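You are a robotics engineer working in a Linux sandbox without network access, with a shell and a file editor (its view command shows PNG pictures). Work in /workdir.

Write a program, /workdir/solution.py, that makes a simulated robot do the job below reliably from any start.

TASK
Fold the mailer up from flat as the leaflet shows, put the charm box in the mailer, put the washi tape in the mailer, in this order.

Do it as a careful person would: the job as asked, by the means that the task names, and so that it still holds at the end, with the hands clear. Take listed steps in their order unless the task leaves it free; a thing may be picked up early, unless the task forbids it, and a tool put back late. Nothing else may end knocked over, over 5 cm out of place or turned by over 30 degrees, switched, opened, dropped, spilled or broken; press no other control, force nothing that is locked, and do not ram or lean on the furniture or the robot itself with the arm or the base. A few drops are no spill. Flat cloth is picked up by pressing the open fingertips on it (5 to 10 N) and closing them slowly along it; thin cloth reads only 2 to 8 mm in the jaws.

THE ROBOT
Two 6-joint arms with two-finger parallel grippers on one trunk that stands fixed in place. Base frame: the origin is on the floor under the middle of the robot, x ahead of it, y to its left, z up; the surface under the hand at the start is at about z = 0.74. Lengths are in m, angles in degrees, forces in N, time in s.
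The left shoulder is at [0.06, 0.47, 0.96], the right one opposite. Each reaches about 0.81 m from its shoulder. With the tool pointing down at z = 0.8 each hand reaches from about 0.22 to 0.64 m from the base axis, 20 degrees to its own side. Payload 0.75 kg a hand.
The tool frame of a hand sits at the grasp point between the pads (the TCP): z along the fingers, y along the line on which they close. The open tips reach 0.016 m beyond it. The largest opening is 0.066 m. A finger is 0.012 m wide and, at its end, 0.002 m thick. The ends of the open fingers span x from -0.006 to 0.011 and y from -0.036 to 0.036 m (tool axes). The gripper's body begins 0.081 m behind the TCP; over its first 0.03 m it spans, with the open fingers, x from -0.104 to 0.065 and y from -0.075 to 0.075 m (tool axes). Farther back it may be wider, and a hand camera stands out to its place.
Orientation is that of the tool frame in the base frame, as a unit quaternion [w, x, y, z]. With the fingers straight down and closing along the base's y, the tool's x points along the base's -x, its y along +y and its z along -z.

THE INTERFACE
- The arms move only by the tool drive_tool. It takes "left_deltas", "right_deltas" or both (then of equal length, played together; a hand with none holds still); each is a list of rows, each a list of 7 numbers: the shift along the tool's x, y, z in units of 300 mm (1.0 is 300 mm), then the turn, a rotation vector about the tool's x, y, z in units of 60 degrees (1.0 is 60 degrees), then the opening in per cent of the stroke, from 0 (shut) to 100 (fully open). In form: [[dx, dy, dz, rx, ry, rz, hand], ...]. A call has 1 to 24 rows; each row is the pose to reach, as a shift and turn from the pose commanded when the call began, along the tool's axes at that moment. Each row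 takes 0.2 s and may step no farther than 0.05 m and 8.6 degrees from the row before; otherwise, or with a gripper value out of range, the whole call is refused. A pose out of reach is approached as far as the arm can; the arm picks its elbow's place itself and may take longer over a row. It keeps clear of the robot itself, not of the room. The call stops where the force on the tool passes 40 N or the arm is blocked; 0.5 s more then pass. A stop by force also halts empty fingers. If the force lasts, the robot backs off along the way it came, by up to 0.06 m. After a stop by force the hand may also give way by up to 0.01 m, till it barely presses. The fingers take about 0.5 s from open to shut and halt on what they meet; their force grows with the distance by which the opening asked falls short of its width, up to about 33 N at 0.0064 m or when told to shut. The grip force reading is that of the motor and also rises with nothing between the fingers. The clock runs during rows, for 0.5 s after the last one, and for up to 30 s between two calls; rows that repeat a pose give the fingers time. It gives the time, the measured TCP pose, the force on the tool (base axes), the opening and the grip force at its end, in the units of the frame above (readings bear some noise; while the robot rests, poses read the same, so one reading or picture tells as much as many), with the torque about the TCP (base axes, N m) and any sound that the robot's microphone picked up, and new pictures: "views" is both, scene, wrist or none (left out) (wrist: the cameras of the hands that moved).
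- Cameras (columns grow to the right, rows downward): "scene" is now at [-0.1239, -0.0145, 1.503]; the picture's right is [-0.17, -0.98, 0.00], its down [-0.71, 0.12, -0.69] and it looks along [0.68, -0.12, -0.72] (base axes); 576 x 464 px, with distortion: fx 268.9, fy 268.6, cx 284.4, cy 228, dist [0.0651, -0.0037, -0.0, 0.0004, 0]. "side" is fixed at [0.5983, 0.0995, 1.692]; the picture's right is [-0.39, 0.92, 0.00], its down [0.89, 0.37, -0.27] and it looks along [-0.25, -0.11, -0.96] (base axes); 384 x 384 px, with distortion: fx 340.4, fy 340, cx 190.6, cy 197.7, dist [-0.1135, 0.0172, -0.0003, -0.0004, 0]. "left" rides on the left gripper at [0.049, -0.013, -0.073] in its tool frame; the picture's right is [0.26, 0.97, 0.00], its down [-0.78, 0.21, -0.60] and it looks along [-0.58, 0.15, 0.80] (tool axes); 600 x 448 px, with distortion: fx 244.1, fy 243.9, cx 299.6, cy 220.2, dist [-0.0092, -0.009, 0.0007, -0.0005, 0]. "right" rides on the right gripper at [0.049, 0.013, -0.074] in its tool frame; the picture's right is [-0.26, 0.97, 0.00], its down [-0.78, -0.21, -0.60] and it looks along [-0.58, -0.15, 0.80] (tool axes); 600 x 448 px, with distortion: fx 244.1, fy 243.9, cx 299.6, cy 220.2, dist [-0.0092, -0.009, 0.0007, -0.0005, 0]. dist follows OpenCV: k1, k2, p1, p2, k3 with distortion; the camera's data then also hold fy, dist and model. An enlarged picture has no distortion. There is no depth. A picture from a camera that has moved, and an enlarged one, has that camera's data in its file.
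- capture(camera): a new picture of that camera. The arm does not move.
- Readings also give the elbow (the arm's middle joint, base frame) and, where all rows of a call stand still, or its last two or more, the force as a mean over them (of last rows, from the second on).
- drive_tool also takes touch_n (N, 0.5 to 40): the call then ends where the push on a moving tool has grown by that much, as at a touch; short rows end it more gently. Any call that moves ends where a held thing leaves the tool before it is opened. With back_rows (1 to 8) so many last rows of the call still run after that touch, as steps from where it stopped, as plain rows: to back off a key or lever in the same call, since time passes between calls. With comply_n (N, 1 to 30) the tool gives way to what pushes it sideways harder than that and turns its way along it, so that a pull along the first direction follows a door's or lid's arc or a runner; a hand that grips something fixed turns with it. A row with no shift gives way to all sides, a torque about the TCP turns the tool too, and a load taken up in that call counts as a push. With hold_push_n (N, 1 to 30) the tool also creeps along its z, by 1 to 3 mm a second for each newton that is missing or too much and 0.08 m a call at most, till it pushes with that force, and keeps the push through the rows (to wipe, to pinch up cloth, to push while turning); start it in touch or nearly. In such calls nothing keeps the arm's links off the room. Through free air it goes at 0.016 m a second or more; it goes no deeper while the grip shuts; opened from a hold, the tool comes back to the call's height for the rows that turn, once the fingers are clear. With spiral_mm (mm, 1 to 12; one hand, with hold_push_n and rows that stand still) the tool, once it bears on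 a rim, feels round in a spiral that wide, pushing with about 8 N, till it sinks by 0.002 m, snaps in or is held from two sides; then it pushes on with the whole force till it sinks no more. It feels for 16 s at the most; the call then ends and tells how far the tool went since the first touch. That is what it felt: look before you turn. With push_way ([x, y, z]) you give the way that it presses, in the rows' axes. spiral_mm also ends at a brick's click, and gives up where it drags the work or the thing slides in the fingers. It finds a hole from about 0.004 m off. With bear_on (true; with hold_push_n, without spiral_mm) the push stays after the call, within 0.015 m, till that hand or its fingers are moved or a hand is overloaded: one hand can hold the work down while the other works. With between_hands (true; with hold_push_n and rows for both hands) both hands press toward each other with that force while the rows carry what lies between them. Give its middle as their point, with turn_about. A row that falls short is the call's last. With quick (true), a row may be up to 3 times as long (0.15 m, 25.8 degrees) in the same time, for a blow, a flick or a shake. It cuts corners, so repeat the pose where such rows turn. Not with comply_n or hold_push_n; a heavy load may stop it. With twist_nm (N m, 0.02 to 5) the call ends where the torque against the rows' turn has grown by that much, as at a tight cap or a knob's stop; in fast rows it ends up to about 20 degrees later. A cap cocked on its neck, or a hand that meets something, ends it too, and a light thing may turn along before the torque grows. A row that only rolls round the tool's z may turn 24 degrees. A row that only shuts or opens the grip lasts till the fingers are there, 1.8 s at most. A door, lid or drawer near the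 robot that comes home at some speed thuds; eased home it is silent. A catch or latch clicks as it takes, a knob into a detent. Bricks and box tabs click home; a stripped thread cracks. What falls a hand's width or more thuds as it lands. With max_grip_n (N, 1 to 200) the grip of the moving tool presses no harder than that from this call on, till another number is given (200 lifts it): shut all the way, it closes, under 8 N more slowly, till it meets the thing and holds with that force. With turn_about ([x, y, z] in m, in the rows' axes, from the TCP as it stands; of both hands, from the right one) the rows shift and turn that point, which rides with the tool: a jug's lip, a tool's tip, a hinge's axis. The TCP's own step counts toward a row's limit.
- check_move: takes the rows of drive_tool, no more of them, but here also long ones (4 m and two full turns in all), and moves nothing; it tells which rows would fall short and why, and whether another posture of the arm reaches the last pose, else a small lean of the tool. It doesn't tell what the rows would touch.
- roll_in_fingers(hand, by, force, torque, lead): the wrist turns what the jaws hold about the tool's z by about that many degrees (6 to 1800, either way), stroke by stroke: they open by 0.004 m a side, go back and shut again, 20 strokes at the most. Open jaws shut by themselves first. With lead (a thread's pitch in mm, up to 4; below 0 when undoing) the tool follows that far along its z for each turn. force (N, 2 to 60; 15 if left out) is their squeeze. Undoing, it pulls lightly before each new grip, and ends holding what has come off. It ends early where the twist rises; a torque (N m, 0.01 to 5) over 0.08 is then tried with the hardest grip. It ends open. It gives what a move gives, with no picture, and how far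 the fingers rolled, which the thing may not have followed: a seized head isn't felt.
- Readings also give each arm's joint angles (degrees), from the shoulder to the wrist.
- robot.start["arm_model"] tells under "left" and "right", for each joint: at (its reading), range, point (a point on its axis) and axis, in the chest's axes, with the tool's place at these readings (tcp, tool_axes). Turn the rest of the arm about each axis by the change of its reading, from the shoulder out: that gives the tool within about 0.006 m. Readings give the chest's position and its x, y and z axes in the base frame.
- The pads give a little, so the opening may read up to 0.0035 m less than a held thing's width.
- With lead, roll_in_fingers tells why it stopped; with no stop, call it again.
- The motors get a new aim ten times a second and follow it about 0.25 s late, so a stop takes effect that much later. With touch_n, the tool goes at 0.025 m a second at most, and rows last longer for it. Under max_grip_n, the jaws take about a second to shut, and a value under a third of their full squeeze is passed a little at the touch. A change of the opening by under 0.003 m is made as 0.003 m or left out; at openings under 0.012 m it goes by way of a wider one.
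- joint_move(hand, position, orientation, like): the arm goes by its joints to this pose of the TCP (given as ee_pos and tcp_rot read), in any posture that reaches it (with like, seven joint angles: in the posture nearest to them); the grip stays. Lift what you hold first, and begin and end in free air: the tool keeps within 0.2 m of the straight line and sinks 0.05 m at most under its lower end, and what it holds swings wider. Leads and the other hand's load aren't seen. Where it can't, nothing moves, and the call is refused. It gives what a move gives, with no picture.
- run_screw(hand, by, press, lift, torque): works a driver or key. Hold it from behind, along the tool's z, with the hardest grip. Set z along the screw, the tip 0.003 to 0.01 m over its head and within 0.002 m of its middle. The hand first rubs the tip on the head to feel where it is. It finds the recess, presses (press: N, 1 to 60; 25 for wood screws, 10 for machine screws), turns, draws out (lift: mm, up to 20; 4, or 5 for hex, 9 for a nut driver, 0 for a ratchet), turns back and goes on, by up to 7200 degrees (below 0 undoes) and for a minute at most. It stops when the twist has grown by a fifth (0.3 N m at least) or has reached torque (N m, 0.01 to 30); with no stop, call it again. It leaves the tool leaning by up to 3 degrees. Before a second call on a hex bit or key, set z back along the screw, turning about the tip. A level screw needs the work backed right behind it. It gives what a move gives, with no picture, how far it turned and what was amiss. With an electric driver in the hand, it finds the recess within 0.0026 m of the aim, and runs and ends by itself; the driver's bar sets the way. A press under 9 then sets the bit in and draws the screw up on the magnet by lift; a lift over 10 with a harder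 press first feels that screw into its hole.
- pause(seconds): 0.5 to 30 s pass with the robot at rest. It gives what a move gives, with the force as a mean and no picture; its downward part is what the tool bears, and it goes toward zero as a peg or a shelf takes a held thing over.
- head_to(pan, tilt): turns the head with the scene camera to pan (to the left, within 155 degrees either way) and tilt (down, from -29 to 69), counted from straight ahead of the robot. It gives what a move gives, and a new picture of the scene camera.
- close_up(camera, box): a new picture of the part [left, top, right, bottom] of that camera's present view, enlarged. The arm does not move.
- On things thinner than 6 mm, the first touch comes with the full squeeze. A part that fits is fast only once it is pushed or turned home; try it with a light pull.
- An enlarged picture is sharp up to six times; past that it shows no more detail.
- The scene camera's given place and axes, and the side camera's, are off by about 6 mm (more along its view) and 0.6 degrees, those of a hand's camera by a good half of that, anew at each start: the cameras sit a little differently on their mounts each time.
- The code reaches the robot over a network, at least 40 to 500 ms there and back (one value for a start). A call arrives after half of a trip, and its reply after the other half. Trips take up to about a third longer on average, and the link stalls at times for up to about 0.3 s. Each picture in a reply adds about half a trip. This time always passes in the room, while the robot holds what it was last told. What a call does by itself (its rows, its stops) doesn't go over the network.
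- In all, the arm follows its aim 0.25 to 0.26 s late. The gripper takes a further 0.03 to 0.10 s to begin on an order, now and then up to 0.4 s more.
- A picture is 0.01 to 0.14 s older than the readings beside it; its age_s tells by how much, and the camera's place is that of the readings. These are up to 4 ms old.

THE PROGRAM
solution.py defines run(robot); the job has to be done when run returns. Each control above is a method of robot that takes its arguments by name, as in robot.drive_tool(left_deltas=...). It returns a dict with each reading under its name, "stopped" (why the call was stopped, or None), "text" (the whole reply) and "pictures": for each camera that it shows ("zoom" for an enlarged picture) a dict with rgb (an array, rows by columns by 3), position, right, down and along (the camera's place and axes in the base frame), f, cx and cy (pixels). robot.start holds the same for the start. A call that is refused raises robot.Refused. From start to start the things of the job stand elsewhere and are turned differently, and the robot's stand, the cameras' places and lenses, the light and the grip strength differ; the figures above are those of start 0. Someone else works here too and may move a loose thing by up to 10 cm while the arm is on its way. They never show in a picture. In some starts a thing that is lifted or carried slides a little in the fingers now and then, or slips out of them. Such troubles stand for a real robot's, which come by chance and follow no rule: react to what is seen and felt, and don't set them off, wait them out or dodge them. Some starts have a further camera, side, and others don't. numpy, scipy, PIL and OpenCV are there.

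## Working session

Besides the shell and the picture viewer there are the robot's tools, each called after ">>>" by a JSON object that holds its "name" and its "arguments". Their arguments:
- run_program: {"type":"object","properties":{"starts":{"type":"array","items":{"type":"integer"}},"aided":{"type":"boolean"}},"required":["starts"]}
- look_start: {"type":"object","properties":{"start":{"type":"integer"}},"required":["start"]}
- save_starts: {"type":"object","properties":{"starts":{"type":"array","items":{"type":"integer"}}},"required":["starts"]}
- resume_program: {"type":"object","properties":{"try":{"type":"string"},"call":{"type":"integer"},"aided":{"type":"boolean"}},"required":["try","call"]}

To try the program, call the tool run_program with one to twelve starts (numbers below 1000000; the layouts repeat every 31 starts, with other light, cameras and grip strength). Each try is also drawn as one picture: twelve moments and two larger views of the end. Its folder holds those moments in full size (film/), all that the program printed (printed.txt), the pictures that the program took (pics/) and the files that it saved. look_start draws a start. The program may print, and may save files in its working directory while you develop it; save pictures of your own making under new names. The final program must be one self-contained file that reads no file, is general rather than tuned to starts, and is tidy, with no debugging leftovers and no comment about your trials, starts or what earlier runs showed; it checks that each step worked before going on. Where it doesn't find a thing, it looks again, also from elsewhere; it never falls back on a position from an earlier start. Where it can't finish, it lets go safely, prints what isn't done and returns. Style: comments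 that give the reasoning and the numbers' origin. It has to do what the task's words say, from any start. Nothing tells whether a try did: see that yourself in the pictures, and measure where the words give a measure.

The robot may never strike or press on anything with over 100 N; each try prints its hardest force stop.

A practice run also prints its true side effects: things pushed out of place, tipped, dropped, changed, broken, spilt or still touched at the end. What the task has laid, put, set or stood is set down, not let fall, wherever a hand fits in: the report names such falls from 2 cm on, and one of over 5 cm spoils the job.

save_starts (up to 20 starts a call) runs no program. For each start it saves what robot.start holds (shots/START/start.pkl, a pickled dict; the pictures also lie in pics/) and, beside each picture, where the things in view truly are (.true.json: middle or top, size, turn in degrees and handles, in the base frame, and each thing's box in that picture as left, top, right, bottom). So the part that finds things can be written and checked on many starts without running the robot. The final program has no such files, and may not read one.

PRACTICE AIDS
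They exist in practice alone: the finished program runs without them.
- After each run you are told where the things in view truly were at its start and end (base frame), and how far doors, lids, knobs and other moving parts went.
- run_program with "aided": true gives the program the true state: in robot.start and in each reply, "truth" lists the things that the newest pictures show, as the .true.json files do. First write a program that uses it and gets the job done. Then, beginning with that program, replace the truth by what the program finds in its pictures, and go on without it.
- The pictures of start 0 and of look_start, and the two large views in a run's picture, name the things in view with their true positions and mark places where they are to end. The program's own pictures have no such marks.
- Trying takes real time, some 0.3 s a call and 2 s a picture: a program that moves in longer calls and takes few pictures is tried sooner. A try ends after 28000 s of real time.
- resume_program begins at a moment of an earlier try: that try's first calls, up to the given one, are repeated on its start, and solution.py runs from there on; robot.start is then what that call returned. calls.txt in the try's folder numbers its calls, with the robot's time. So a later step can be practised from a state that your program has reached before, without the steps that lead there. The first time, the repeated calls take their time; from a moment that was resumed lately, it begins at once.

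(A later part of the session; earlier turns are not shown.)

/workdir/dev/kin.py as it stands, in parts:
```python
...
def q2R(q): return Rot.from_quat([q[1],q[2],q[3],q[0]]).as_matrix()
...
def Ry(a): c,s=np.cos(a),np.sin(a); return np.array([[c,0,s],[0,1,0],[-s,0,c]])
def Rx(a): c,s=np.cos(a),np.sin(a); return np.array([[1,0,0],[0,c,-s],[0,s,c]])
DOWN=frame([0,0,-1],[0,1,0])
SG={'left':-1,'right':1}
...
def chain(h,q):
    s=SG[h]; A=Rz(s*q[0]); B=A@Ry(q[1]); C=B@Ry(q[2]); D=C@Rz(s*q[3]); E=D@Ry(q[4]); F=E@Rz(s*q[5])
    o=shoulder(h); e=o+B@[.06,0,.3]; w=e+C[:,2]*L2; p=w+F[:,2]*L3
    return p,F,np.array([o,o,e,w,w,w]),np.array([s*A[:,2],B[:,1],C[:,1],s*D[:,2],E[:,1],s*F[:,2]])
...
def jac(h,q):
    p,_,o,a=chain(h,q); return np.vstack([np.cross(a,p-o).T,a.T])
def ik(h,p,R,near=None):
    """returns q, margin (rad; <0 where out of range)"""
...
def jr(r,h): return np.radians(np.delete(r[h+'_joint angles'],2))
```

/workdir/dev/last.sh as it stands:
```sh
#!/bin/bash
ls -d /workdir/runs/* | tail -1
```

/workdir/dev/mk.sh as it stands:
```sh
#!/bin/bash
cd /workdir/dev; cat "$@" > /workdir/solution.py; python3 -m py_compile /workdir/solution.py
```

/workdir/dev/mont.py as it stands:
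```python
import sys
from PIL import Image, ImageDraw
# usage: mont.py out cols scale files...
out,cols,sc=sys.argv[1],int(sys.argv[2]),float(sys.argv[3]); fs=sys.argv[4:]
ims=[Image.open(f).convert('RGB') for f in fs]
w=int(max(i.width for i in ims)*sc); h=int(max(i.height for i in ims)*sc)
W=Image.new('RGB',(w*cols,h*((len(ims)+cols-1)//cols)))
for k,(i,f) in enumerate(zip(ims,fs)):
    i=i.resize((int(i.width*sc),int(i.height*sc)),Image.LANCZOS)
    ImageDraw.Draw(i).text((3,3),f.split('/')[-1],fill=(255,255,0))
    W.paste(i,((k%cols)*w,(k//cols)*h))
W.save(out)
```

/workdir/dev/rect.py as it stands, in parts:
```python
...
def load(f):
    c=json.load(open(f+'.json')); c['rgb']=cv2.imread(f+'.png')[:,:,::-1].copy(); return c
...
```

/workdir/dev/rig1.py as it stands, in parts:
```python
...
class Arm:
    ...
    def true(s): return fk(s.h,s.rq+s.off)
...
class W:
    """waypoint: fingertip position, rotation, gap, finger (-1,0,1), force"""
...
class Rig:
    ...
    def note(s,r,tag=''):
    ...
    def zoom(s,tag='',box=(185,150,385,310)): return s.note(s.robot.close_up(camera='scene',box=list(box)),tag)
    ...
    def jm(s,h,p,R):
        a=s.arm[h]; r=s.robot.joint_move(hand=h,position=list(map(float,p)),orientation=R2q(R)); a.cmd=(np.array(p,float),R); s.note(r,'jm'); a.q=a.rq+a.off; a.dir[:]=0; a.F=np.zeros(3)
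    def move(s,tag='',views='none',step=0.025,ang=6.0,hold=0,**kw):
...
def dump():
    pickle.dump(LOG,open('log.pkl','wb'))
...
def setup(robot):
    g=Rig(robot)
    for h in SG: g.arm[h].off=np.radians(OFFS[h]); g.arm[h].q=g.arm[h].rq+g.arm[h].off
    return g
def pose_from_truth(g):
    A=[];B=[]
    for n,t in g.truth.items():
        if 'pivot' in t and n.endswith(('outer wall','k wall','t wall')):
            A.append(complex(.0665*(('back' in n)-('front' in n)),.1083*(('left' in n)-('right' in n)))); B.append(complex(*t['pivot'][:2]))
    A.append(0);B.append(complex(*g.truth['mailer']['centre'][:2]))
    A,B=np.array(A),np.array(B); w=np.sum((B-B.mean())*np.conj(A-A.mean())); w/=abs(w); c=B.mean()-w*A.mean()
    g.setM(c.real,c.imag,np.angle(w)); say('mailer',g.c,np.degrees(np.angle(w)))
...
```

View /workdir/start0/pics/000_scene.png

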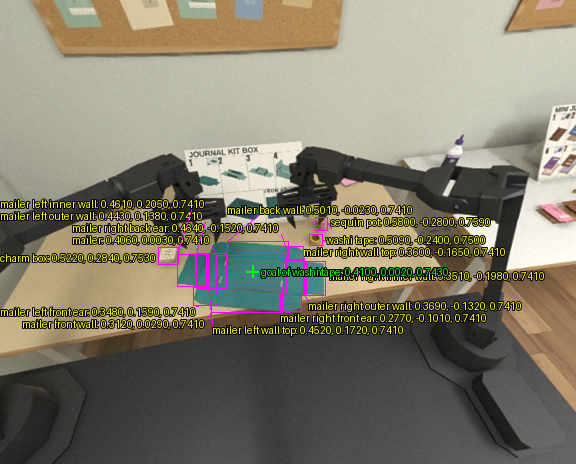

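```bash
cd /workdir; python3 -c "
import json
d=json.load(open('shots/2/pics/000_scene.true.json'))
for t in (d if isinstance(d,list) else d.get('things',d)): print(t)
"; ls shots/2/pics; cat runs/011_start2/log.txt | tail -40; cat /workdir/show.py
```

```text
{'name': 'mailer', 'centre': [0.482, -0.019, 0.741], 'size': [0.216, 0.133, 0.003], 'yaw': -91.0, 'tilt': 0, 'foot_top_z': [0.74, 0.743], 'box': [244, 191, 310, 223]}
{'name': 'charm box', 'centre': [0.616, 0.357, 0.753], 'size': [0.05, 0.05, 0.026], 'yaw': 58.0, 'tilt': 0, 'foot_top_z': [0.74, 0.766], 'box': [158, 171, 181, 189]}
{'name': 'mailer inside', 'top': [0.486, -0.019, 0.743], 'size': [0.172, 0.106], 'yaw': -91.0}
{'name': 'washi tape', 'centre': [0.471, -0.331, 0.75], 'size': [0.044, 0.044, 0.02], 'yaw': 118.0, 'tilt': 0, 'foot_top_z': [0.74, 0.76], 'box': [362, 196, 376, 210]}
{'name': 'mailer right front ear', 'centre': [0.382, -0.151, 0.741], 'handles': [[0.386, -0.176, 0.741]], 'moves': 'turns', 'axis': [-1.0, 0.02, 0.0], 'pivot': [0.381, -0.121, 0.741], 'now': 0.0, 'shut_open': [90.0, 0.0], 'box': [309, 222, 330, 237]}
{'name': 'mailer right outer wall', 'centre': [0.479, -0.159, 0.741], 'moves': 'turns', 'axis': [-1.0, 0.02, 0.0], 'pivot': [0.48, -0.127, 0.741], 'now': 0.0, 'shut_open': [90.0, 0.0], 'box': [307, 190, 330, 222]}
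{'name': 'mailer right wall top', 'centre': [0.478, -0.193, 0.741], 'moves': 'turns', 'axis': [-1.0, 0.02, 0.0], 'pivot': [0.478, -0.19, 0.741], 'now': 0.0, 'shut_open': [90.0, 0.0], 'box': [325, 191, 331, 220]}
{'name': 'mailer front wall', 'centre': [0.384, -0.016, 0.741], 'moves': 'turns', 'axis': [0.02, 1.0, 0.0], 'pivot': [0.416, -0.017, 0.741], 'now': 0.0, 'shut_open': [90.0, 0.0], 'box': [244, 221, 311, 239]}
{'name': 'mailer right inner wall', 'centre': [0.477, -0.228, 0.741], 'handles': [[0.477, -0.251, 0.741]], 'moves': 'turns', 'axis': [-1.0, 0.02, 0.0], 'pivot': [0.478, -0.197, 0.741], 'now': 0.0, 'shut_open': [90.0, 0.0], 'box': [327, 191, 350, 220]}
{'name': 'mailer right back ear', 'centre': [0.576, -0.156, 0.741], 'handles': [[0.571, -0.18, 0.741]], 'moves': 'turns', 'axis': [-1.0, 0.02, 0.0], 'pivot': [0.579, -0.126, 0.741], 'now': 0.0, 'shut_open': [90.0, 0.0], 'box': [304, 179, 323, 191]}
{'name': 'sequin pot', 'centre': [0.58, -0.33, 0.759], 'size': [0.04, 0.04, 0.038], 'yaw': -90.0, 'tilt': 0, 'foot_top_z': [0.74, 0.778], 'box': [355, 170, 369, 186]}
{'name': 'mailer left front ear', 'centre': [0.389, 0.119, 0.741], 'handles': [[0.394, 0.143, 0.741]], 'moves': 'turns', 'axis': [1.0, -0.02, 0.0], 'pivot': [0.386, 0.089, 0.741], 'now': 0.0, 'shut_open': [90.0, 0.0], 'box': [225, 224, 245, 239]}
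{'name': 'mailer back wall', 'centre': [0.581, -0.021, 0.741], 'moves': 'turns', 'axis': [-0.02, -1.0, 0.0], 'pivot': [0.549, -0.02, 0.741], 'now': 0.0, 'shut_open': [90.0, 0.0], 'box': [246, 178, 306, 192]}
000_left.json
000_left.png
000_left.true.json
000_right.json
000_right.png
000_right.true.json
000_scene.json
000_scene.png
000_scene.true.json
000_side.json
000_side.png
000_side.true.json
#7 press r t=12.7 tip=[   0.9 -150.3    5.9] err=[ 0.9 -0.3 -0.1] rot=0.7 F=[-1.9, -0.5, 5.1] gap=0.0 q=[ 32.  38.  98.  24.  26. -80.] 
#8 drag l t=16.4 tip=[  4.8 152.    9.1] err=[4.8 2.  3.1] rot=0.7 F=[5.5, -1.8, 2.3] gap=0.0 q=[ 41.  28. 119.  37.  16. -81.] 
#8 drag r t=16.4 tip=[   2.5 -153.6    5.8] err=[ 2.5 -3.6 -0.2] rot=0.5 F=[5.0, 1.4, -1.7] gap=0.0 q=[ 44.  27. 121.  32.  12. -79.] 
#9 rel l t=17.5 tip=[  3.2 151.1   9.1] err=[3.2 1.1 3.1] rot=0.6 F=[3.2, -1.8, -1.0] gap=0.0 q=[ 42.  28. 119.  38.  16. -81.] 
#9 rel r t=17.5 tip=[  -0.4 -151.6    5.9] err=[-0.4 -1.6 -0.1] rot=0.8 F=[2.7, 1.9, -3.8] gap=0.0 q=[ 45.  27. 121.  30.  12. -76.] 
#10 up l t=18.8 tip=[ -1.2 151.5  39.5] err=[-1.2  1.5 -0.5] rot=0.2 F=[1.7, -1.4, -3.6] gap=0.0 q=[ 42.  22. 119.  27.  21. -70.] 
#10 up r t=18.8 tip=[  -2.6 -151.1   37.8] err=[-2.6 -1.1 -2.2] rot=0.5 F=[0.6, -0.7, -2.7] gap=0.0 q=[ 45.  22. 121.  23.  17. -68.] 
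   #11  truth [0.381, -0.007, 0.742] -87.0 0 
mailer [ 0.3814 -0.007   0.74  ] 2.440019029746573
#12 hold r t=21.2 tip=[ 23.2 -57.9  30.1] err=[-1.8  2.1  0.1] rot=0.2 F=[-5.0, -2.6, 2.6] gap=0.0661 q=[ 43.  39.  90.  30.  37. -72.] 
#13 hold r t=23.5 tip=[ 25.9 -57.7   5.4] err=[0.9 2.3 0.4] rot=1.1 F=[-1.6, 1.9, 13.0] gap=0.0661 q=[ 43.  42.  90.  31.  35. -75.] 
   #14 pre truth [0.381, -0.007, 0.741] -87.0 0 
    ["left hand out of reach, approached as far as the arm can: row 7 (row 7: the arm would meet the robot's body; short by 0.009 m and 0.0 degrees)"]
#14 pre l t=25.9 tip=[-139.4   67.    27. ] err=[-18.4  -3.   39. ] rot=1.6 F=[-5.8, 16.6, 30.3] gap=0.0657 q=[ 66.  27. 112. -28.  25.   4.] 
   #15 lift truth [0.381, -0.007, 0.741] -87.0 0 
#15 lift l t=27.5 tip=[-139.    67.5   29.5] err=[-19.   -2.5  34.5] rot=0.9 F=[0.0, 2.6, 5.9] gap=0.0657 q=[ 66.  27. 112. -27.  25.   4.] 
   #16 lift truth [0.381, -0.007, 0.741] -87.0 0 
#16 lift l t=29.2 tip=[-139.6   69.8   29.7] err=[-20.6  -0.2  26.7] rot=0.4 F=[-1.2, 0.7, -2.1] gap=0.0657 q=[ 66.  27. 111. -26.  26.   3.] 
   #17 lift truth [0.381, -0.007, 0.741] -87.0 0 
#17 lift l t=31.1 tip=[-140.5   71.3   36. ] err=[-22.5   1.3  24. ] rot=0.5 F=[0.1, -1.5, -3.7] gap=0.0657 q=[ 66.  26. 111. -24.  27.  -0.] 
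   #18 lift truth [0.381, -0.007, 0.741] -87.0 0 
#18 lift l t=33.0 tip=[-137.4   72.5   44.6] err=[-23.4   2.5  22.6] rot=0.7 F=[-0.5, 0.4, -3.7] gap=0.0657 q=[ 66.  25. 111. -22.  29.  -2.] 
#19 arc l t=35.3 tip=[-124.7   71.6   62.2] err=[-22.8   1.6  22.3] rot=0.8 F=[0.5, 0.1, -4.4] gap=0.0657 q=[ 68.  23. 111. -36.  32.   9.] 
   #20  truth [0.381, -0.007, 0.741] -87.0 0 
    ["left hand out of reach, approached as far as the arm can: row 5 (row 5: the arm would meet the robot's body; short by 0.004 m and 0.0 degrees)"]
#21 back l t=37.8 tip=[-136.7   73.2   36.6] err=[-20.4   3.2  27.7] rot=0.6 F=[-0.4, 1.8, 8.3] gap=0.0657 q=[ 69.  25. 113. -42.  29.  18.] 
   #22  truth [0.381, -0.007, 0.741] -87.0 0 
#23 arc l t=42.4 tip=[-89.2  73.8  80. ] err=[-22.7   3.8  25.5] rot=0.8 F=[-3.3, 4.2, 0.9] gap=0.0657 q=[ 62.  22. 108. -30.  33.  -1.] 
   #24  truth [0.381, -0.007, 0.741] -87.0 0 
#25 back l t=45.7 tip=[-138.1   75.1   39.8] err=[-22.3   5.1  26.6] rot=0.9 F=[0.5, 0.2, 2.8] gap=0.0657 q=[ 69.  25. 114. -41.  29.  17.] 
   #26  truth [0.381, -0.007, 0.741] -87.0 0 
#27 arc l t=51.1 tip=[-64.6  73.2  72.8] err=[-23.1   3.2  25. ] rot=0.9 F=[-2.3, 4.5, 0.5] gap=0.0657 q=[ 59.  24. 106. -28.  31.  -6.] 
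   #28  truth [0.381, -0.007, 0.741] -87.0 0 
#29 back l t=54.6 tip=[-130.6   75.    55.7] err=[-20.8   5.   26.2] rot=0.8 F=[0.5, -1.3, 2.2] gap=0.0657 q=[ 68.  23. 113. -38.  31.  12.] 
   #30  truth [0.381, -0.007, 0.741] -87.0 0 
#31 arc l t=60.1 tip=[-45.9  72.9  55.9] err=[-22.7   2.9  26.4] rot=1.0 F=[-4.1, 3.9, 1.0] gap=0.0657 q=[ 57.  28. 104. -27.  29.  -8.] 
   #32  truth [0.381, -0.007, 0.741] -87.0 0 
#33 back l t=63.6 tip=[-112.3   72.9   74. ] err=[-20.8   2.9  26.2] rot=0.5 F=[2.0, -4.1, -1.1] gap=0.0657 q=[ 66.  21. 111. -33.  32.   4.] 
   #34  truth [0.381, -0.007, 0.741] -87.0 0 
   #36  truth [0.381, -0.008, 0.741] -87.0 0 
import json,glob,pickle,numpy as np,sys
for i in range(31):
    try: s=pickle.load(open(f'shots/{i}/start.pkl','rb'))
    except: continue
    T={}
    for f in glob.glob(f'shots/{i}/pics/*.true.json'):
        for t in json.load(open(f))['things']: T[t['name']]=t
    print(i,list(s['pictures']),s['left_ee_pos'],s['right_ee_pos'],s['head pan, tilt'],s['chest position'], s['chest axes'][0], np.round(s['arm_model']['left']['point'][1],3))
    for n,t in T.items():
        if 'wall' in n or 'ear' in n.split(): continue
        print('    ',n,t.get('centre',t.get('top')),t.get('size'),t.get('yaw'))
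    try:
        c=np.array(T['mailer']['centre']); 
        print('      ',{n[7:]:(round(float(np.linalg.norm(np.array(t['centre'])-np.array(t['pivot']))*2),3)) for n,t in T.items() if 'pivot' in t and 'left' not in n})
    except Exception as e: print(e)
```

```bash
cd /workdir/dev; cat > e5.py <<'EOF'
def ty(h,lean,pitch=10):
    """jaws along y, tip leaning to the middle"""
    s=-SG[h]
    return Rx(-s*np.radians(lean))@Ry(-np.radians(pitch))@DOWN
def wz(g,h,tag,box=(150,150,450,400)):
    return g.note(g.robot.close_up(camera=h,box=list(box)),tag)
def run(robot):
    g=setup(robot)
    g.note(robot.head_to(pan=0,tilt=55))
    for h in SG: g.jm(h,[0.42,-0.3*SG[h],.88],ty(h,20))
    g.zoom(box=(165,130,405,320)); pose_from_truth(g)
    R={'left':ty('left',10,0),'right':ty('right',45,0)}
    P=lambda u,z,Fz=0,N=0:{h:[W([0,-u*SG[h],z],R[h],STROKE,-SG[h],(0,N*SG[h],-Fz))] for h in SG}
    g.move('above',**P(.25,.03),views='wrist')
    g.move('down',**P(.25,.003),step=.008)
    g.move('down',**P(.25,.002,2),views='wrist')
    g.move('in',**P(.236,.002,2),step=.004,views='wrist')
    g.move('push',**P(.232,.002,2,8),step=.004,views='wrist')
    for h in SG: wz(g,h,'z')
    for z in (.005,.009,.014,.02,.03):
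        g.move('lift',**P(.232,z,0,8),step=.004,views='wrist')
    g.zoom(box=(165,130,405,320))
    g.move('relax',**P(.232,.03,0,0),step=.004,views='wrist')
    g.move('away',**P(.26,.04,0,0),step=.004,views='wrist')
    g.zoom(box=(165,130,405,320))
    dump()
EOF
./mk.sh kin.py rig1.py e5.py
```

```text
(no output)
```

>>> {"name": "run_program", "arguments": {"starts": [2], "aided": true}}

```text
start 2: the program ran to its end; ended at 31 s after 20 calls; force stops 0; side effects: none; picture: runs/012_start2/film.png
truly, at the start (base frame, m): mailer middle [0.482, -0.019, 0.741], turned -91.0 degrees; charm box middle [0.616, 0.357, 0.753], turned 58.0 degrees; mailer inside top [0.486, -0.019, 0.743], turned -91.0 degrees; washi tape middle [0.471, -0.331, 0.75], turned 118.0 degrees; mailer right front ear middle [0.382, -0.151, 0.741], turned to 0.0 degrees (shut 90.0, open 0.0); mailer right outer wall middle [0.479, -0.159, 0.741], turned to 0.0 degrees (shut 90.0, open 0.0); mailer right wall top middle [0.478, -0.193, 0.741], turned to 0.0 degrees (shut 90.0, open 0.0); mailer front wall middle [0.384, -0.016, 0.741], turned to 0.0 degrees (shut 90.0, open 0.0); mailer right inner wall middle [0.477, -0.228, 0.741], turned to 0.0 degrees (shut 90.0, open 0.0); mailer right back ear middle [0.576, -0.156, 0.741], turned to 0.0 degrees (shut 90.0, open 0.0); sequin pot middle [0.58, -0.33, 0.759], turned -90.0 degrees; mailer left front ear middle [0.389, 0.119, 0.741], turned to 0.0 degrees (shut 90.0, open 0.0); mailer back wall middle [0.581, -0.021, 0.741], turned to 0.0 degrees (shut 90.0, open 0.0)
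truly, at the end (base frame, m): mailer middle [0.484, -0.022, 0.742], turned -91.0 degrees; charm box middle [0.616, 0.357, 0.753], turned 58.0 degrees; mailer inside top [0.488, -0.022, 0.743], turned -91.0 degrees; washi tape middle [0.47, -0.333, 0.75], turned 119.0 degrees; mailer left inner wall middle [0.489, 0.187, 0.742], turned to 0.0 degrees (shut 90.0, open 0.0); mailer right inner wall middle [0.48, -0.231, 0.744], turned to 2.9 degrees (shut 90.0, open 0.0); mailer left wall top middle [0.488, 0.153, 0.742], turned to -0.1 degrees (shut 90.0, open 0.0); mailer right wall top middle [0.481, -0.197, 0.742], turned to 1.6 degrees (shut 90.0, open 0.0); mailer left outer wall middle [0.488, 0.118, 0.742], turned to 0.2 degrees (shut 90.0, open 0.0); mailer right outer wall middle [0.481, -0.162, 0.742], turned to -0.1 degrees (shut 90.0, open 0.0); sequin pot middle [0.58, -0.33, 0.759], turned -90.0 degrees; mailer left front ear middle [0.391, 0.115, 0.742], turned to 0.0 degrees (shut 90.0, open 0.0); mailer left back ear middle [0.584, 0.111, 0.742], turned to 0.0 degrees (shut 90.0, open 0.0); mailer right front ear middle [0.385, -0.154, 0.742], turned to 0.0 degrees (shut 90.0, open 0.0); mailer right back ear middle [0.578, -0.159, 0.742], turned to 0.2 degrees (shut 90.0, open 0.0); mailer front wall middle [0.386, -0.02, 0.742], turned to 0.0 degrees (shut 90.0, open 0.0)
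truly, parts that move: mailer right front ear turns from 90 (shut) to 0 (open) degrees: 0 at the start, 0 to 0 on the way, 0 at the end; mailer right outer wall turns from 90 (shut) to 0 (open) degrees: 0 at the start, -0.1 to 0 on the way, -0.1 at the end; mailer right wall top turns from 90 (shut) to 0 (open) degrees: 0 at the start, 0 to 15.5 on the way, 1.6 at the end; mailer front wall turns from 90 (shut) to 0 (open) degrees: 0 at the start, 0 to 0 on the way, 0 at the end; mailer right inner wall turns from 90 (shut) to 0 (open) degrees: 0 at the start, 0 to 16.8 on the way, 2.9 at the end; mailer right back ear turns from 90 (shut) to 0 (open) degrees: 0 at the start, 0 to 0.2 on the way, 0.2 at the end; mailer left front ear turns from 90 (shut) to 0 (open) degrees: 0 at the start, 0 to 0 on the way, 0 at the end; mailer back wall turns from 90 (shut) to 0 (open) degrees: 0 at the start, 0 to 0 on the way, 0 at the end
```

```bash
cd /workdir; d=$(dev/last.sh); cat $d/log.txt; ls $d/pics | grep png | tr '\n' ' '
```

```text
   #1 start truth [0.482, -0.019, 0.741] -91.0 0 
   #1  truth [0.482, -0.019, 0.741] -91.0 0 
   #4  truth [0.482, -0.019, 0.741] -91.0 0 
mailer [ 0.4824 -0.0186  0.74  ] -1.312349987299677
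   #5 above truth [0.482, -0.019, 0.741] -91.0 0 
#5 above l t=8.7 tip=[  3.2 251.8  30.1] err=[3.2 1.8 0.1] rot=0.3 F=[-6.4, 3.1, 0.1] gap=0.0661 q=[26. 40. 82. 15. 56. 20.] 
#5 above r t=8.7 tip=[   0.5 -250.1   27.9] err=[ 0.5 -0.1 -2.1] rot=0.2 F=[-4.4, -0.5, 2.9] gap=0.0661 q=[ 11.  35. 104.  61.  50. -34.] 
#6 down l t=10.7 tip=[  2.  248.9   3.4] err=[ 2.  -1.1  0.4] rot=0.4 F=[1.8, -0.4, 2.1] gap=0.0661 q=[26. 43. 83. 16. 51. 19.] 
#6 down r t=10.7 tip=[   1.2 -251.6    4.2] err=[ 1.2 -1.6  1.2] rot=0.5 F=[-4.9, -1.0, 5.2] gap=0.0657 q=[ 11.  38. 104.  64.  48. -38.] 
   #7 down truth [0.482, -0.019, 0.741] -91.0 0 
#7 down l t=11.8 tip=[  2.1 249.    3.3] err=[ 2.1 -1.   1.3] rot=0.4 F=[0.3, 0.4, 6.6] gap=0.0657 q=[26. 43. 83. 16. 51. 19.] 
#7 down r t=11.8 tip=[   1.2 -250.9    3.9] err=[ 1.2 -0.9  1.9] rot=0.4 F=[-5.5, -1.1, 10.3] gap=0.065 q=[ 11.  38. 104.  63.  48. -38.] 
   #8 in truth [0.482, -0.019, 0.741] -91.0 0 
#8 in l t=13.9 tip=[  3.4 247.3   3.4] err=[ 3.4 11.3  1.4] rot=1.1 F=[-10.1, 9.4, 9.8] gap=0.0661 q=[27. 44. 81. 14. 53. 21.] 
#8 in r t=13.9 tip=[   0.6 -240.7    1.4] err=[ 0.6 -4.7 -0.6] rot=0.7 F=[-5.7, -3.1, 4.7] gap=0.0657 q=[ 12.  39. 103.  63.  47. -36.] 
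   #9 push truth [0.485, -0.015, 0.741] -91.0 0 
#9 push l t=15.6 tip=[  4.2 240.9   3.5] err=[4.2 8.9 1.5] rot=2.3 F=[-7.8, 16.6, 7.0] gap=0.0661 q=[27. 44. 81. 16. 53. 21.] 
#9 push r t=15.6 tip=[   2.5 -236.     1.8] err=[ 2.5 -4.  -0.2] rot=1.5 F=[-6.0, -11.1, 4.8] gap=0.0661 q=[ 12.  39. 103.  65.  47. -36.] 
   #10 z truth [0.485, -0.016, 0.742] -91.0 0 
   #11 z truth [0.485, -0.016, 0.741] -91.0 0 
   #12 lift truth [0.488, -0.017, 0.742] -91.0 0 RIW=2 RWT=2
#12 lift l t=18.2 tip=[  4.8 239.4   3.4] err=[ 4.8  7.4 -1.6] rot=3.0 F=[1.0, 12.4, -2.2] gap=0.0661 q=[27. 44. 81. 17. 53. 21.] 
#12 lift r t=18.2 tip=[   7.3 -237.2    8.3] err=[ 7.3 -5.2  3.3] rot=2.1 F=[6.2, -11.9, -3.1] gap=0.0661 q=[ 12.  39. 103.  65.  47. -35.] 
   #13 lift truth [0.489, -0.018, 0.741] -91.0 0 LOW=2 RIW=5 RWT=5
#13 lift l t=19.7 tip=[  6.1 238.5   6.8] err=[ 6.1  6.5 -2.2] rot=3.1 F=[5.0, 12.0, -3.5] gap=0.0661 q=[27. 44. 81. 17. 53. 21.] 
#13 lift r t=19.7 tip=[   8.4 -236.8   14.5] err=[ 8.4 -4.8  5.5] rot=2.3 F=[5.5, -10.9, -2.5] gap=0.0661 q=[ 12.  38. 103.  65.  48. -35.] 
   #14 lift truth [0.488, -0.018, 0.741] -91.0 0 LIW=1 LOW=3 LWT=1 RIW=8 RWT=8
#14 lift l t=21.4 tip=[  6.6 238.1  12. ] err=[ 6.6  6.1 -2. ] rot=3.3 F=[1.4, 11.4, -3.3] gap=0.0661 q=[27. 43. 81. 17. 53. 21.] 
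#14 lift r t=21.4 tip=[   6.9 -236.    20.8] err=[ 6.9 -4.   6.8] rot=2.6 F=[5.6, -10.5, -2.1] gap=0.0661 q=[ 12.  37. 103.  65.  48. -34.] 
   #15 lift truth [0.488, -0.019, 0.741] -91.0 0 LIW=8 LWT=8 RIW=10 RWT=10
#15 lift l t=23.0 tip=[  7.  235.2  21.1] err=[7.  3.2 1.1] rot=3.6 F=[1.9, 9.6, -1.6] gap=0.0661 q=[27. 42. 80. 17. 54. 22.] 
#15 lift r t=23.0 tip=[   5.6 -235.2   25.8] err=[ 5.6 -3.2  5.8] rot=2.7 F=[3.9, -9.0, -1.4] gap=0.0661 q=[ 12.  36. 103.  64.  49. -33.] 
   #16 lift truth [0.486, -0.02, 0.741] -91.0 0 LIW=14 LWT=14 RIW=16 RWT=16
#16 lift l t=24.9 tip=[  5.4 229.   33.5] err=[ 5.4 -3.   3.5] rot=3.5 F=[0.4, 9.9, -1.1] gap=0.0661 q=[27. 41. 80. 17. 56. 22.] 
#16 lift r t=24.9 tip=[   4.1 -230.4   37.2] err=[4.1 1.6 7.2] rot=2.4 F=[4.4, -6.3, -1.3] gap=0.0661 q=[ 13.  35. 103.  63.  49. -32.] 
   #17  truth [0.486, -0.02, 0.741] -91.0 0 LIW=14 LWT=14 RIW=17 RWT=16
   #18 relax truth [0.484, -0.022, 0.742] -91.0 0 RIW=3 RWT=2
#18 relax l t=27.1 tip=[  3.4 229.6  34.6] err=[ 3.4 -2.4  4.6] rot=0.5 F=[-0.3, 0.8, -1.8] gap=0.0661 q=[28. 41. 80. 14. 56. 22.] 
#18 relax r t=27.1 tip=[  -1.6 -230.9   33.7] err=[-1.6  1.1  3.7] rot=0.3 F=[0.4, 0.0, -1.3] gap=0.0661 q=[ 13.  35. 104.  61.  49. -31.] 
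   #19 away truth [0.484, -0.022, 0.742] -91.0 0 RIW=3 RWT=2
#19 away l t=30.0 tip=[  0.2 258.3  39.2] err=[ 0.2 -1.7 -0.8] rot=0.1 F=[7.1, -4.2, -3.1] gap=0.0661 q=[26. 38. 84. 15. 56. 19.] 
#19 away r t=30.0 tip=[  -1.1 -259.2   39.2] err=[-1.1  0.8 -0.8] rot=0.2 F=[5.5, 0.9, -3.5] gap=0.0661 q=[ 10.  33. 105.  59.  51. -33.] 
   #20  truth [0.484, -0.022, 0.742] -91.0 0 RIW=3 RWT=2
000_left.png 000_right.png 000_scene.png 000_side.png 001_scene.png 004_zoom.png 006_left.png 006_right.png 008_left.png 008_right.png 010_left.png 010_right.png 011_left.png 011_right.png 012_zoom.png 013_zoom.png 015_left.png 015_right.png 016_left.png 016_right.png 017_left.png 017_right.png 018_left.png 018_right.png 020_left.png 020_right.png 021_zoom.png 022_left.png 022_right.png 023_left.png 023_right.png 025_zoom.png 
```

```bash
cd /workdir; d=$(dev/last.sh)/pics; python3 dev/mont.py /tmp/m.png 3 0.8 $d/012_zoom.png $d/013_zoom.png $d/021_zoom.png $d/020_left.png $d/020_right.png $d/025_zoom.png
```

```text
(no output)
```

View /tmp/m.png

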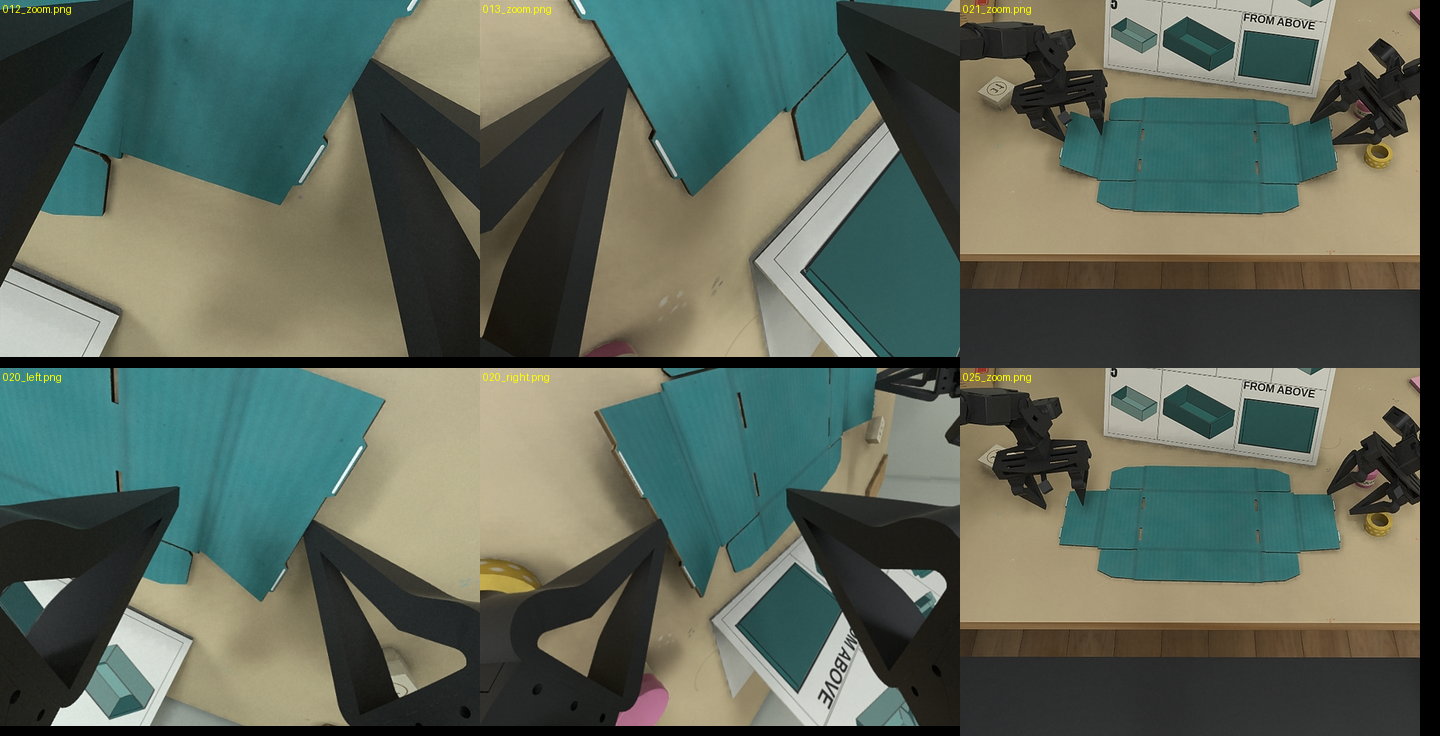

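```bash
cd /workdir; cat dev/rect.py; cat > dev/lay.py <<'EOF'
import sys,pickle,numpy as np,cv2
sys.path.insert(0,'/workdir/dev')
def proj(c,P):
    R=np.array([c['right'],c['down'],c['along']]);X=(P-np.array(c['position']))@R.T
    x=X[...,:2]/X[...,2:]; d=c.get('dist',[0]*5); r2=(x**2).sum(-1,keepdims=True)
    x=x*(1+d[0]*r2+d[1]*r2*r2)
    return x*[c['f'],c.get('fy',c['f'])]+[c['cx'],c['cy']]
ims=[]
for i in range(20):
    s=pickle.load(open(f'shots/{i}/start.pkl','rb')); c=s['pictures']['side']
    xs=np.arange(.75,.15,-.003); ys=np.arange(.55,-.55,-.003)
    P=np.stack([*np.meshgrid(xs,ys,indexing='ij'),np.full((len(xs),len(ys)),.74)],-1)
    uv=proj(c,P).astype(np.float32); im=cv2.remap(np.ascontiguousarray(c['rgb'][...,::-1]),uv[...,0],uv[...,1],cv2.INTER_LINEAR)
    for x in (.3,.44,.6): cv2.line(im,(0,int((.75-x)/.003)),(400,int((.75-x)/.003)),(0,0,255),1)
    cv2.putText(im,str(i),(3,15),0,.5,(0,255,255),1); ims.append(im)
cv2.imwrite('/tmp/m.png',np.vstack([np.hstack(ims[k:k+4]) for k in range(0,20,4)]))
EOF
python3 dev/lay.py
```

```text
import json,numpy as np,cv2,sys
def load(f):
    c=json.load(open(f+'.json')); c['rgb']=cv2.imread(f+'.png')[:,:,::-1].copy(); return c
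def proj(c,P):
    d=np.asarray(P,float)-np.array(c['position']); z=d@np.array(c['along']); x=d@np.array(c['right'])/z; y=d@np.array(c['down'])/z
    if c.get('dist') is not None:
        k1,k2,p1,p2,k3=c['dist']; r=x*x+y*y; k=1+k1*r+k2*r*r+k3*r**3
        x,y=x*k+2*p1*x*y+p2*(r+2*x*x),y*k+p1*(r+2*y*y)+2*p2*x*y
    return np.stack([c['cx']+c['f']*x,c['cy']+c.get('fy',c['f'])*y],-1)
if __name__=='__main__':
    c=load('/workdir/runs/002_start2/pics/008_zoom')
    s=0.0003
    U,V=np.meshgrid(np.arange(-.27,.27,s),np.arange(.15,-.15,-s))
    a=np.radians(-91.4); u=np.array([np.cos(a),np.sin(a),0]); v=np.cross([0,0,1],u)
    P=np.array([.482,-.019,.743])+U[...,None]*u+V[...,None]*v
    m=proj(c,P).astype(np.float32)
    im=cv2.remap(c['rgb'],m[...,0],m[...,1],cv2.INTER_CUBIC)
    im=np.clip(im*2.0,0,255).astype(np.uint8)
    cv2.imwrite('/workdir/pics/m1.png',im[:,:,::-1])
```

View /tmp/m.png

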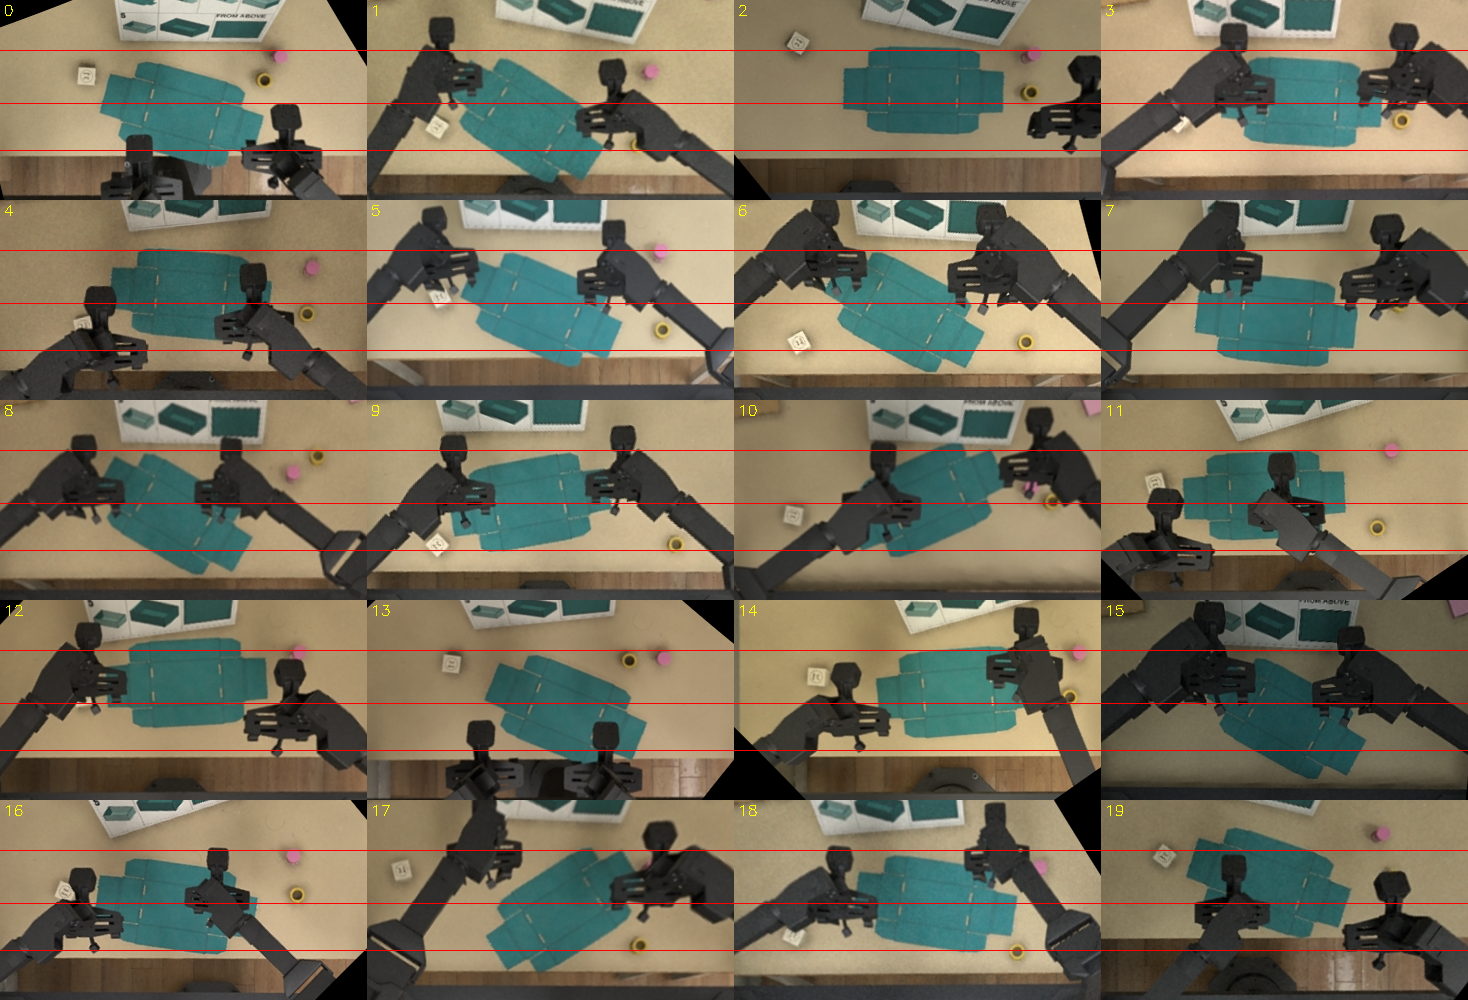

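```bash
cd /workdir; cat > dev/kj.py <<'EOF'
import sys,glob,pickle
sys.path.insert(0,'/workdir/dev')
from kin import *
def grav(h,q):
    p,F,o,a=chain(h,q); e,w=o[2],o[3]; t=np.zeros(6)
    for m,c,n in((0.8,(o[0]+e)/2,2),(0.9,(e+w)/2,3),(0.9,w+F[:,2]*.07,6)):
        t[:n]+=(np.cross(c-o[:n],[0,0,-9.81*m])*a[:n]).sum(1)
    return t
D=[]
for f in sorted(glob.glob('runs/0*/log.pkl')):
    L=pickle.load(open(f,'rb'))
    bad=False
    for e in L:
        if len(e)!=3 or not isinstance(e[1],dict): continue
        tag,cmd,r=e
        if 'short' in r['text'] or r.get('stopped'): bad=True
        if tag=='jm': bad=False
        if bad or 'left_ee_pos' not in r or tag=='start': continue
        for h in SG:
            if h not in cmd: continue
            q=ik(h,np.array(r[h+'_ee_pos']),q2R(r[h+'_tcp_rot']),jr(r,h))[0]
            qc=ik(h,*cmd[h],q)[0]
            tau=jac(h,q).T@np.r_[r[h+'_force'],r[h+'_torque']]
            D.append((qc-q,tau,grav(h,q)))
print(len(D))
d,t,g=[np.array(x) for x in zip(*D)]
for j in range(6):
    A=np.c_[t[:,j],g[:,j],np.ones(len(t))]; w=np.ones(len(t))
    for it in range(10):
        x=np.linalg.lstsq(A*w[:,None],d[:,j]*w,rcond=None)[0]; r=d[:,j]-A@x; w=1/np.sqrt(1+(r/np.radians(.1))**2)
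    print(j,'K',-1/x[0],'sag deg/Nm',np.degrees(x[1]),'const',np.degrees(x[2]),'res',np.degrees(np.median(abs(r))),'tau range',t[:,j].min(),t[:,j].max())
EOF
python3 dev/kj.py
```

```text
584
0 K 101.07422142184555 sag deg/Nm 0.0 const -0.03713484545754396 res 0.186134679529869 tau range -6.432300000000001 3.895839999999999
1 K 407.02085958674377 sag deg/Nm 0.055270815448243055 const -0.8726922763819234 res 0.2242131637256484 tau range -7.993564229138829 4.596111133830008
2 K 201.0892126889175 sag deg/Nm 0.016391487320336247 const -0.5659822559273701 res 0.12851304106984418 tau range -4.612843959083637 3.908214395923141
3 K 102.19806541934786 sag deg/Nm -0.36318006081480386 const 0.03226270280239339 res 0.1880532353326597 tau range -2.45191547853604 1.1419442212495392
4 K -1069.9691588285732 sag deg/Nm -0.08477089952597996 const 0.02320603517078873 res 0.12931055889413112 tau range -2.5650613906336956 2.8139227118095054
5 K 20.25885676320074 sag deg/Nm 0.0 const -0.030148110309945457 res 0.20101989274057006 tau range -0.2478100655991176 0.34665431067801744
```

```bash
cd /workdir; cat >> dev/kj.py <<'EOF'
im=np.full((700,1200,3),255,np.uint8)
for j in range(6):
    ox,oy=200+400*(j%3),175+350*(j//3); sx=180/np.abs(t[:,j]).max(); sy=160/np.radians(2.5)
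    cv2.line(im,(ox-190,oy),(ox+190,oy),(0,0,0)); cv2.line(im,(ox,oy-165),(ox,oy+165),(0,0,0))
    cv2.putText(im,f'j{j} tau max {np.abs(t[:,j]).max():.1f}, y +-2.5deg',(ox-190,oy-150),0,.45,(0,0,0))
    for a,b,c in zip(t[:,j],d[:,j],g[:,j]): cv2.circle(im,(int(ox+a*sx),int(oy-b*sy)),2,(255,0,0),-1)
cv2.imwrite('/tmp/m.png',im)
EOF
python3 dev/kj.py >/dev/null; python3 - <<'EOF'
import pickle
L=pickle.load(open('/workdir/runs/012_start2/log.pkl','rb'))
print(L[9][2]['text']); print([k for k in L[9][2]])
EOF
```

```text
t: 15.6
left_ee_pos: [0.4942, 0.2009, 0.7662]
left_tcp_rot: [-0.03, -0.033, 0.993, -0.11]
left_force: [-7.8, 16.6, 7.0]
left_torque: [0.62, 0.14, -0.23]
left_finger_gap: 0.0661
left_gripper_force: 0.1
left_joint angles: [26.8, 44.4, 0.0, 80.7, 16.1, 52.9, 21.1]
left_elbow: [0.285, 0.356, 1.1329]
right_ee_pos: [0.4746, -0.2426, 0.7716]
right_tcp_rot: [0.005, 0.018, 0.93, 0.368]
right_force: [-6.0, -11.1, 4.8]
right_torque: [-0.47, -0.07, 0.16]
right_finger_gap: 0.0661
right_gripper_force: 0.2
right_joint angles: [12.5, 39.4, 0.0, 102.8, 64.7, 47.2, -35.6]
right_elbow: [0.291, -0.4189, 1.1539]
left joints allow a turn about the tool's z of: [190.0, -150.0]
right joints allow a turn about the tool's z of: [210.0, -140.0]
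chest position: [-0.0, 0.0001, 0.96]
chest axes: [[1.0, 0.0, 0.0001], [0.0, 1.0, 0.0], [-0.0001, 0.0, 1.0]]
head pan, tilt: [0.0, 54.9]
['stopped', 'text', 't', 'left_ee_pos', 'left_tcp_rot', 'left_force', 'left_torque', 'left_finger_gap', 'left_gripper_force', 'left_joint angles', 'left_elbow', 'right_ee_pos', 'right_tcp_rot', 'right_force', 'right_torque', 'right_finger_gap', 'right_gripper_force', 'right_joint angles', 'right_elbow', "left joints allow a turn about the tool's z of", "right joints allow a turn about the tool's z of", 'chest position', 'chest axes', 'head pan, tilt', 'truth', 'pictures']
```

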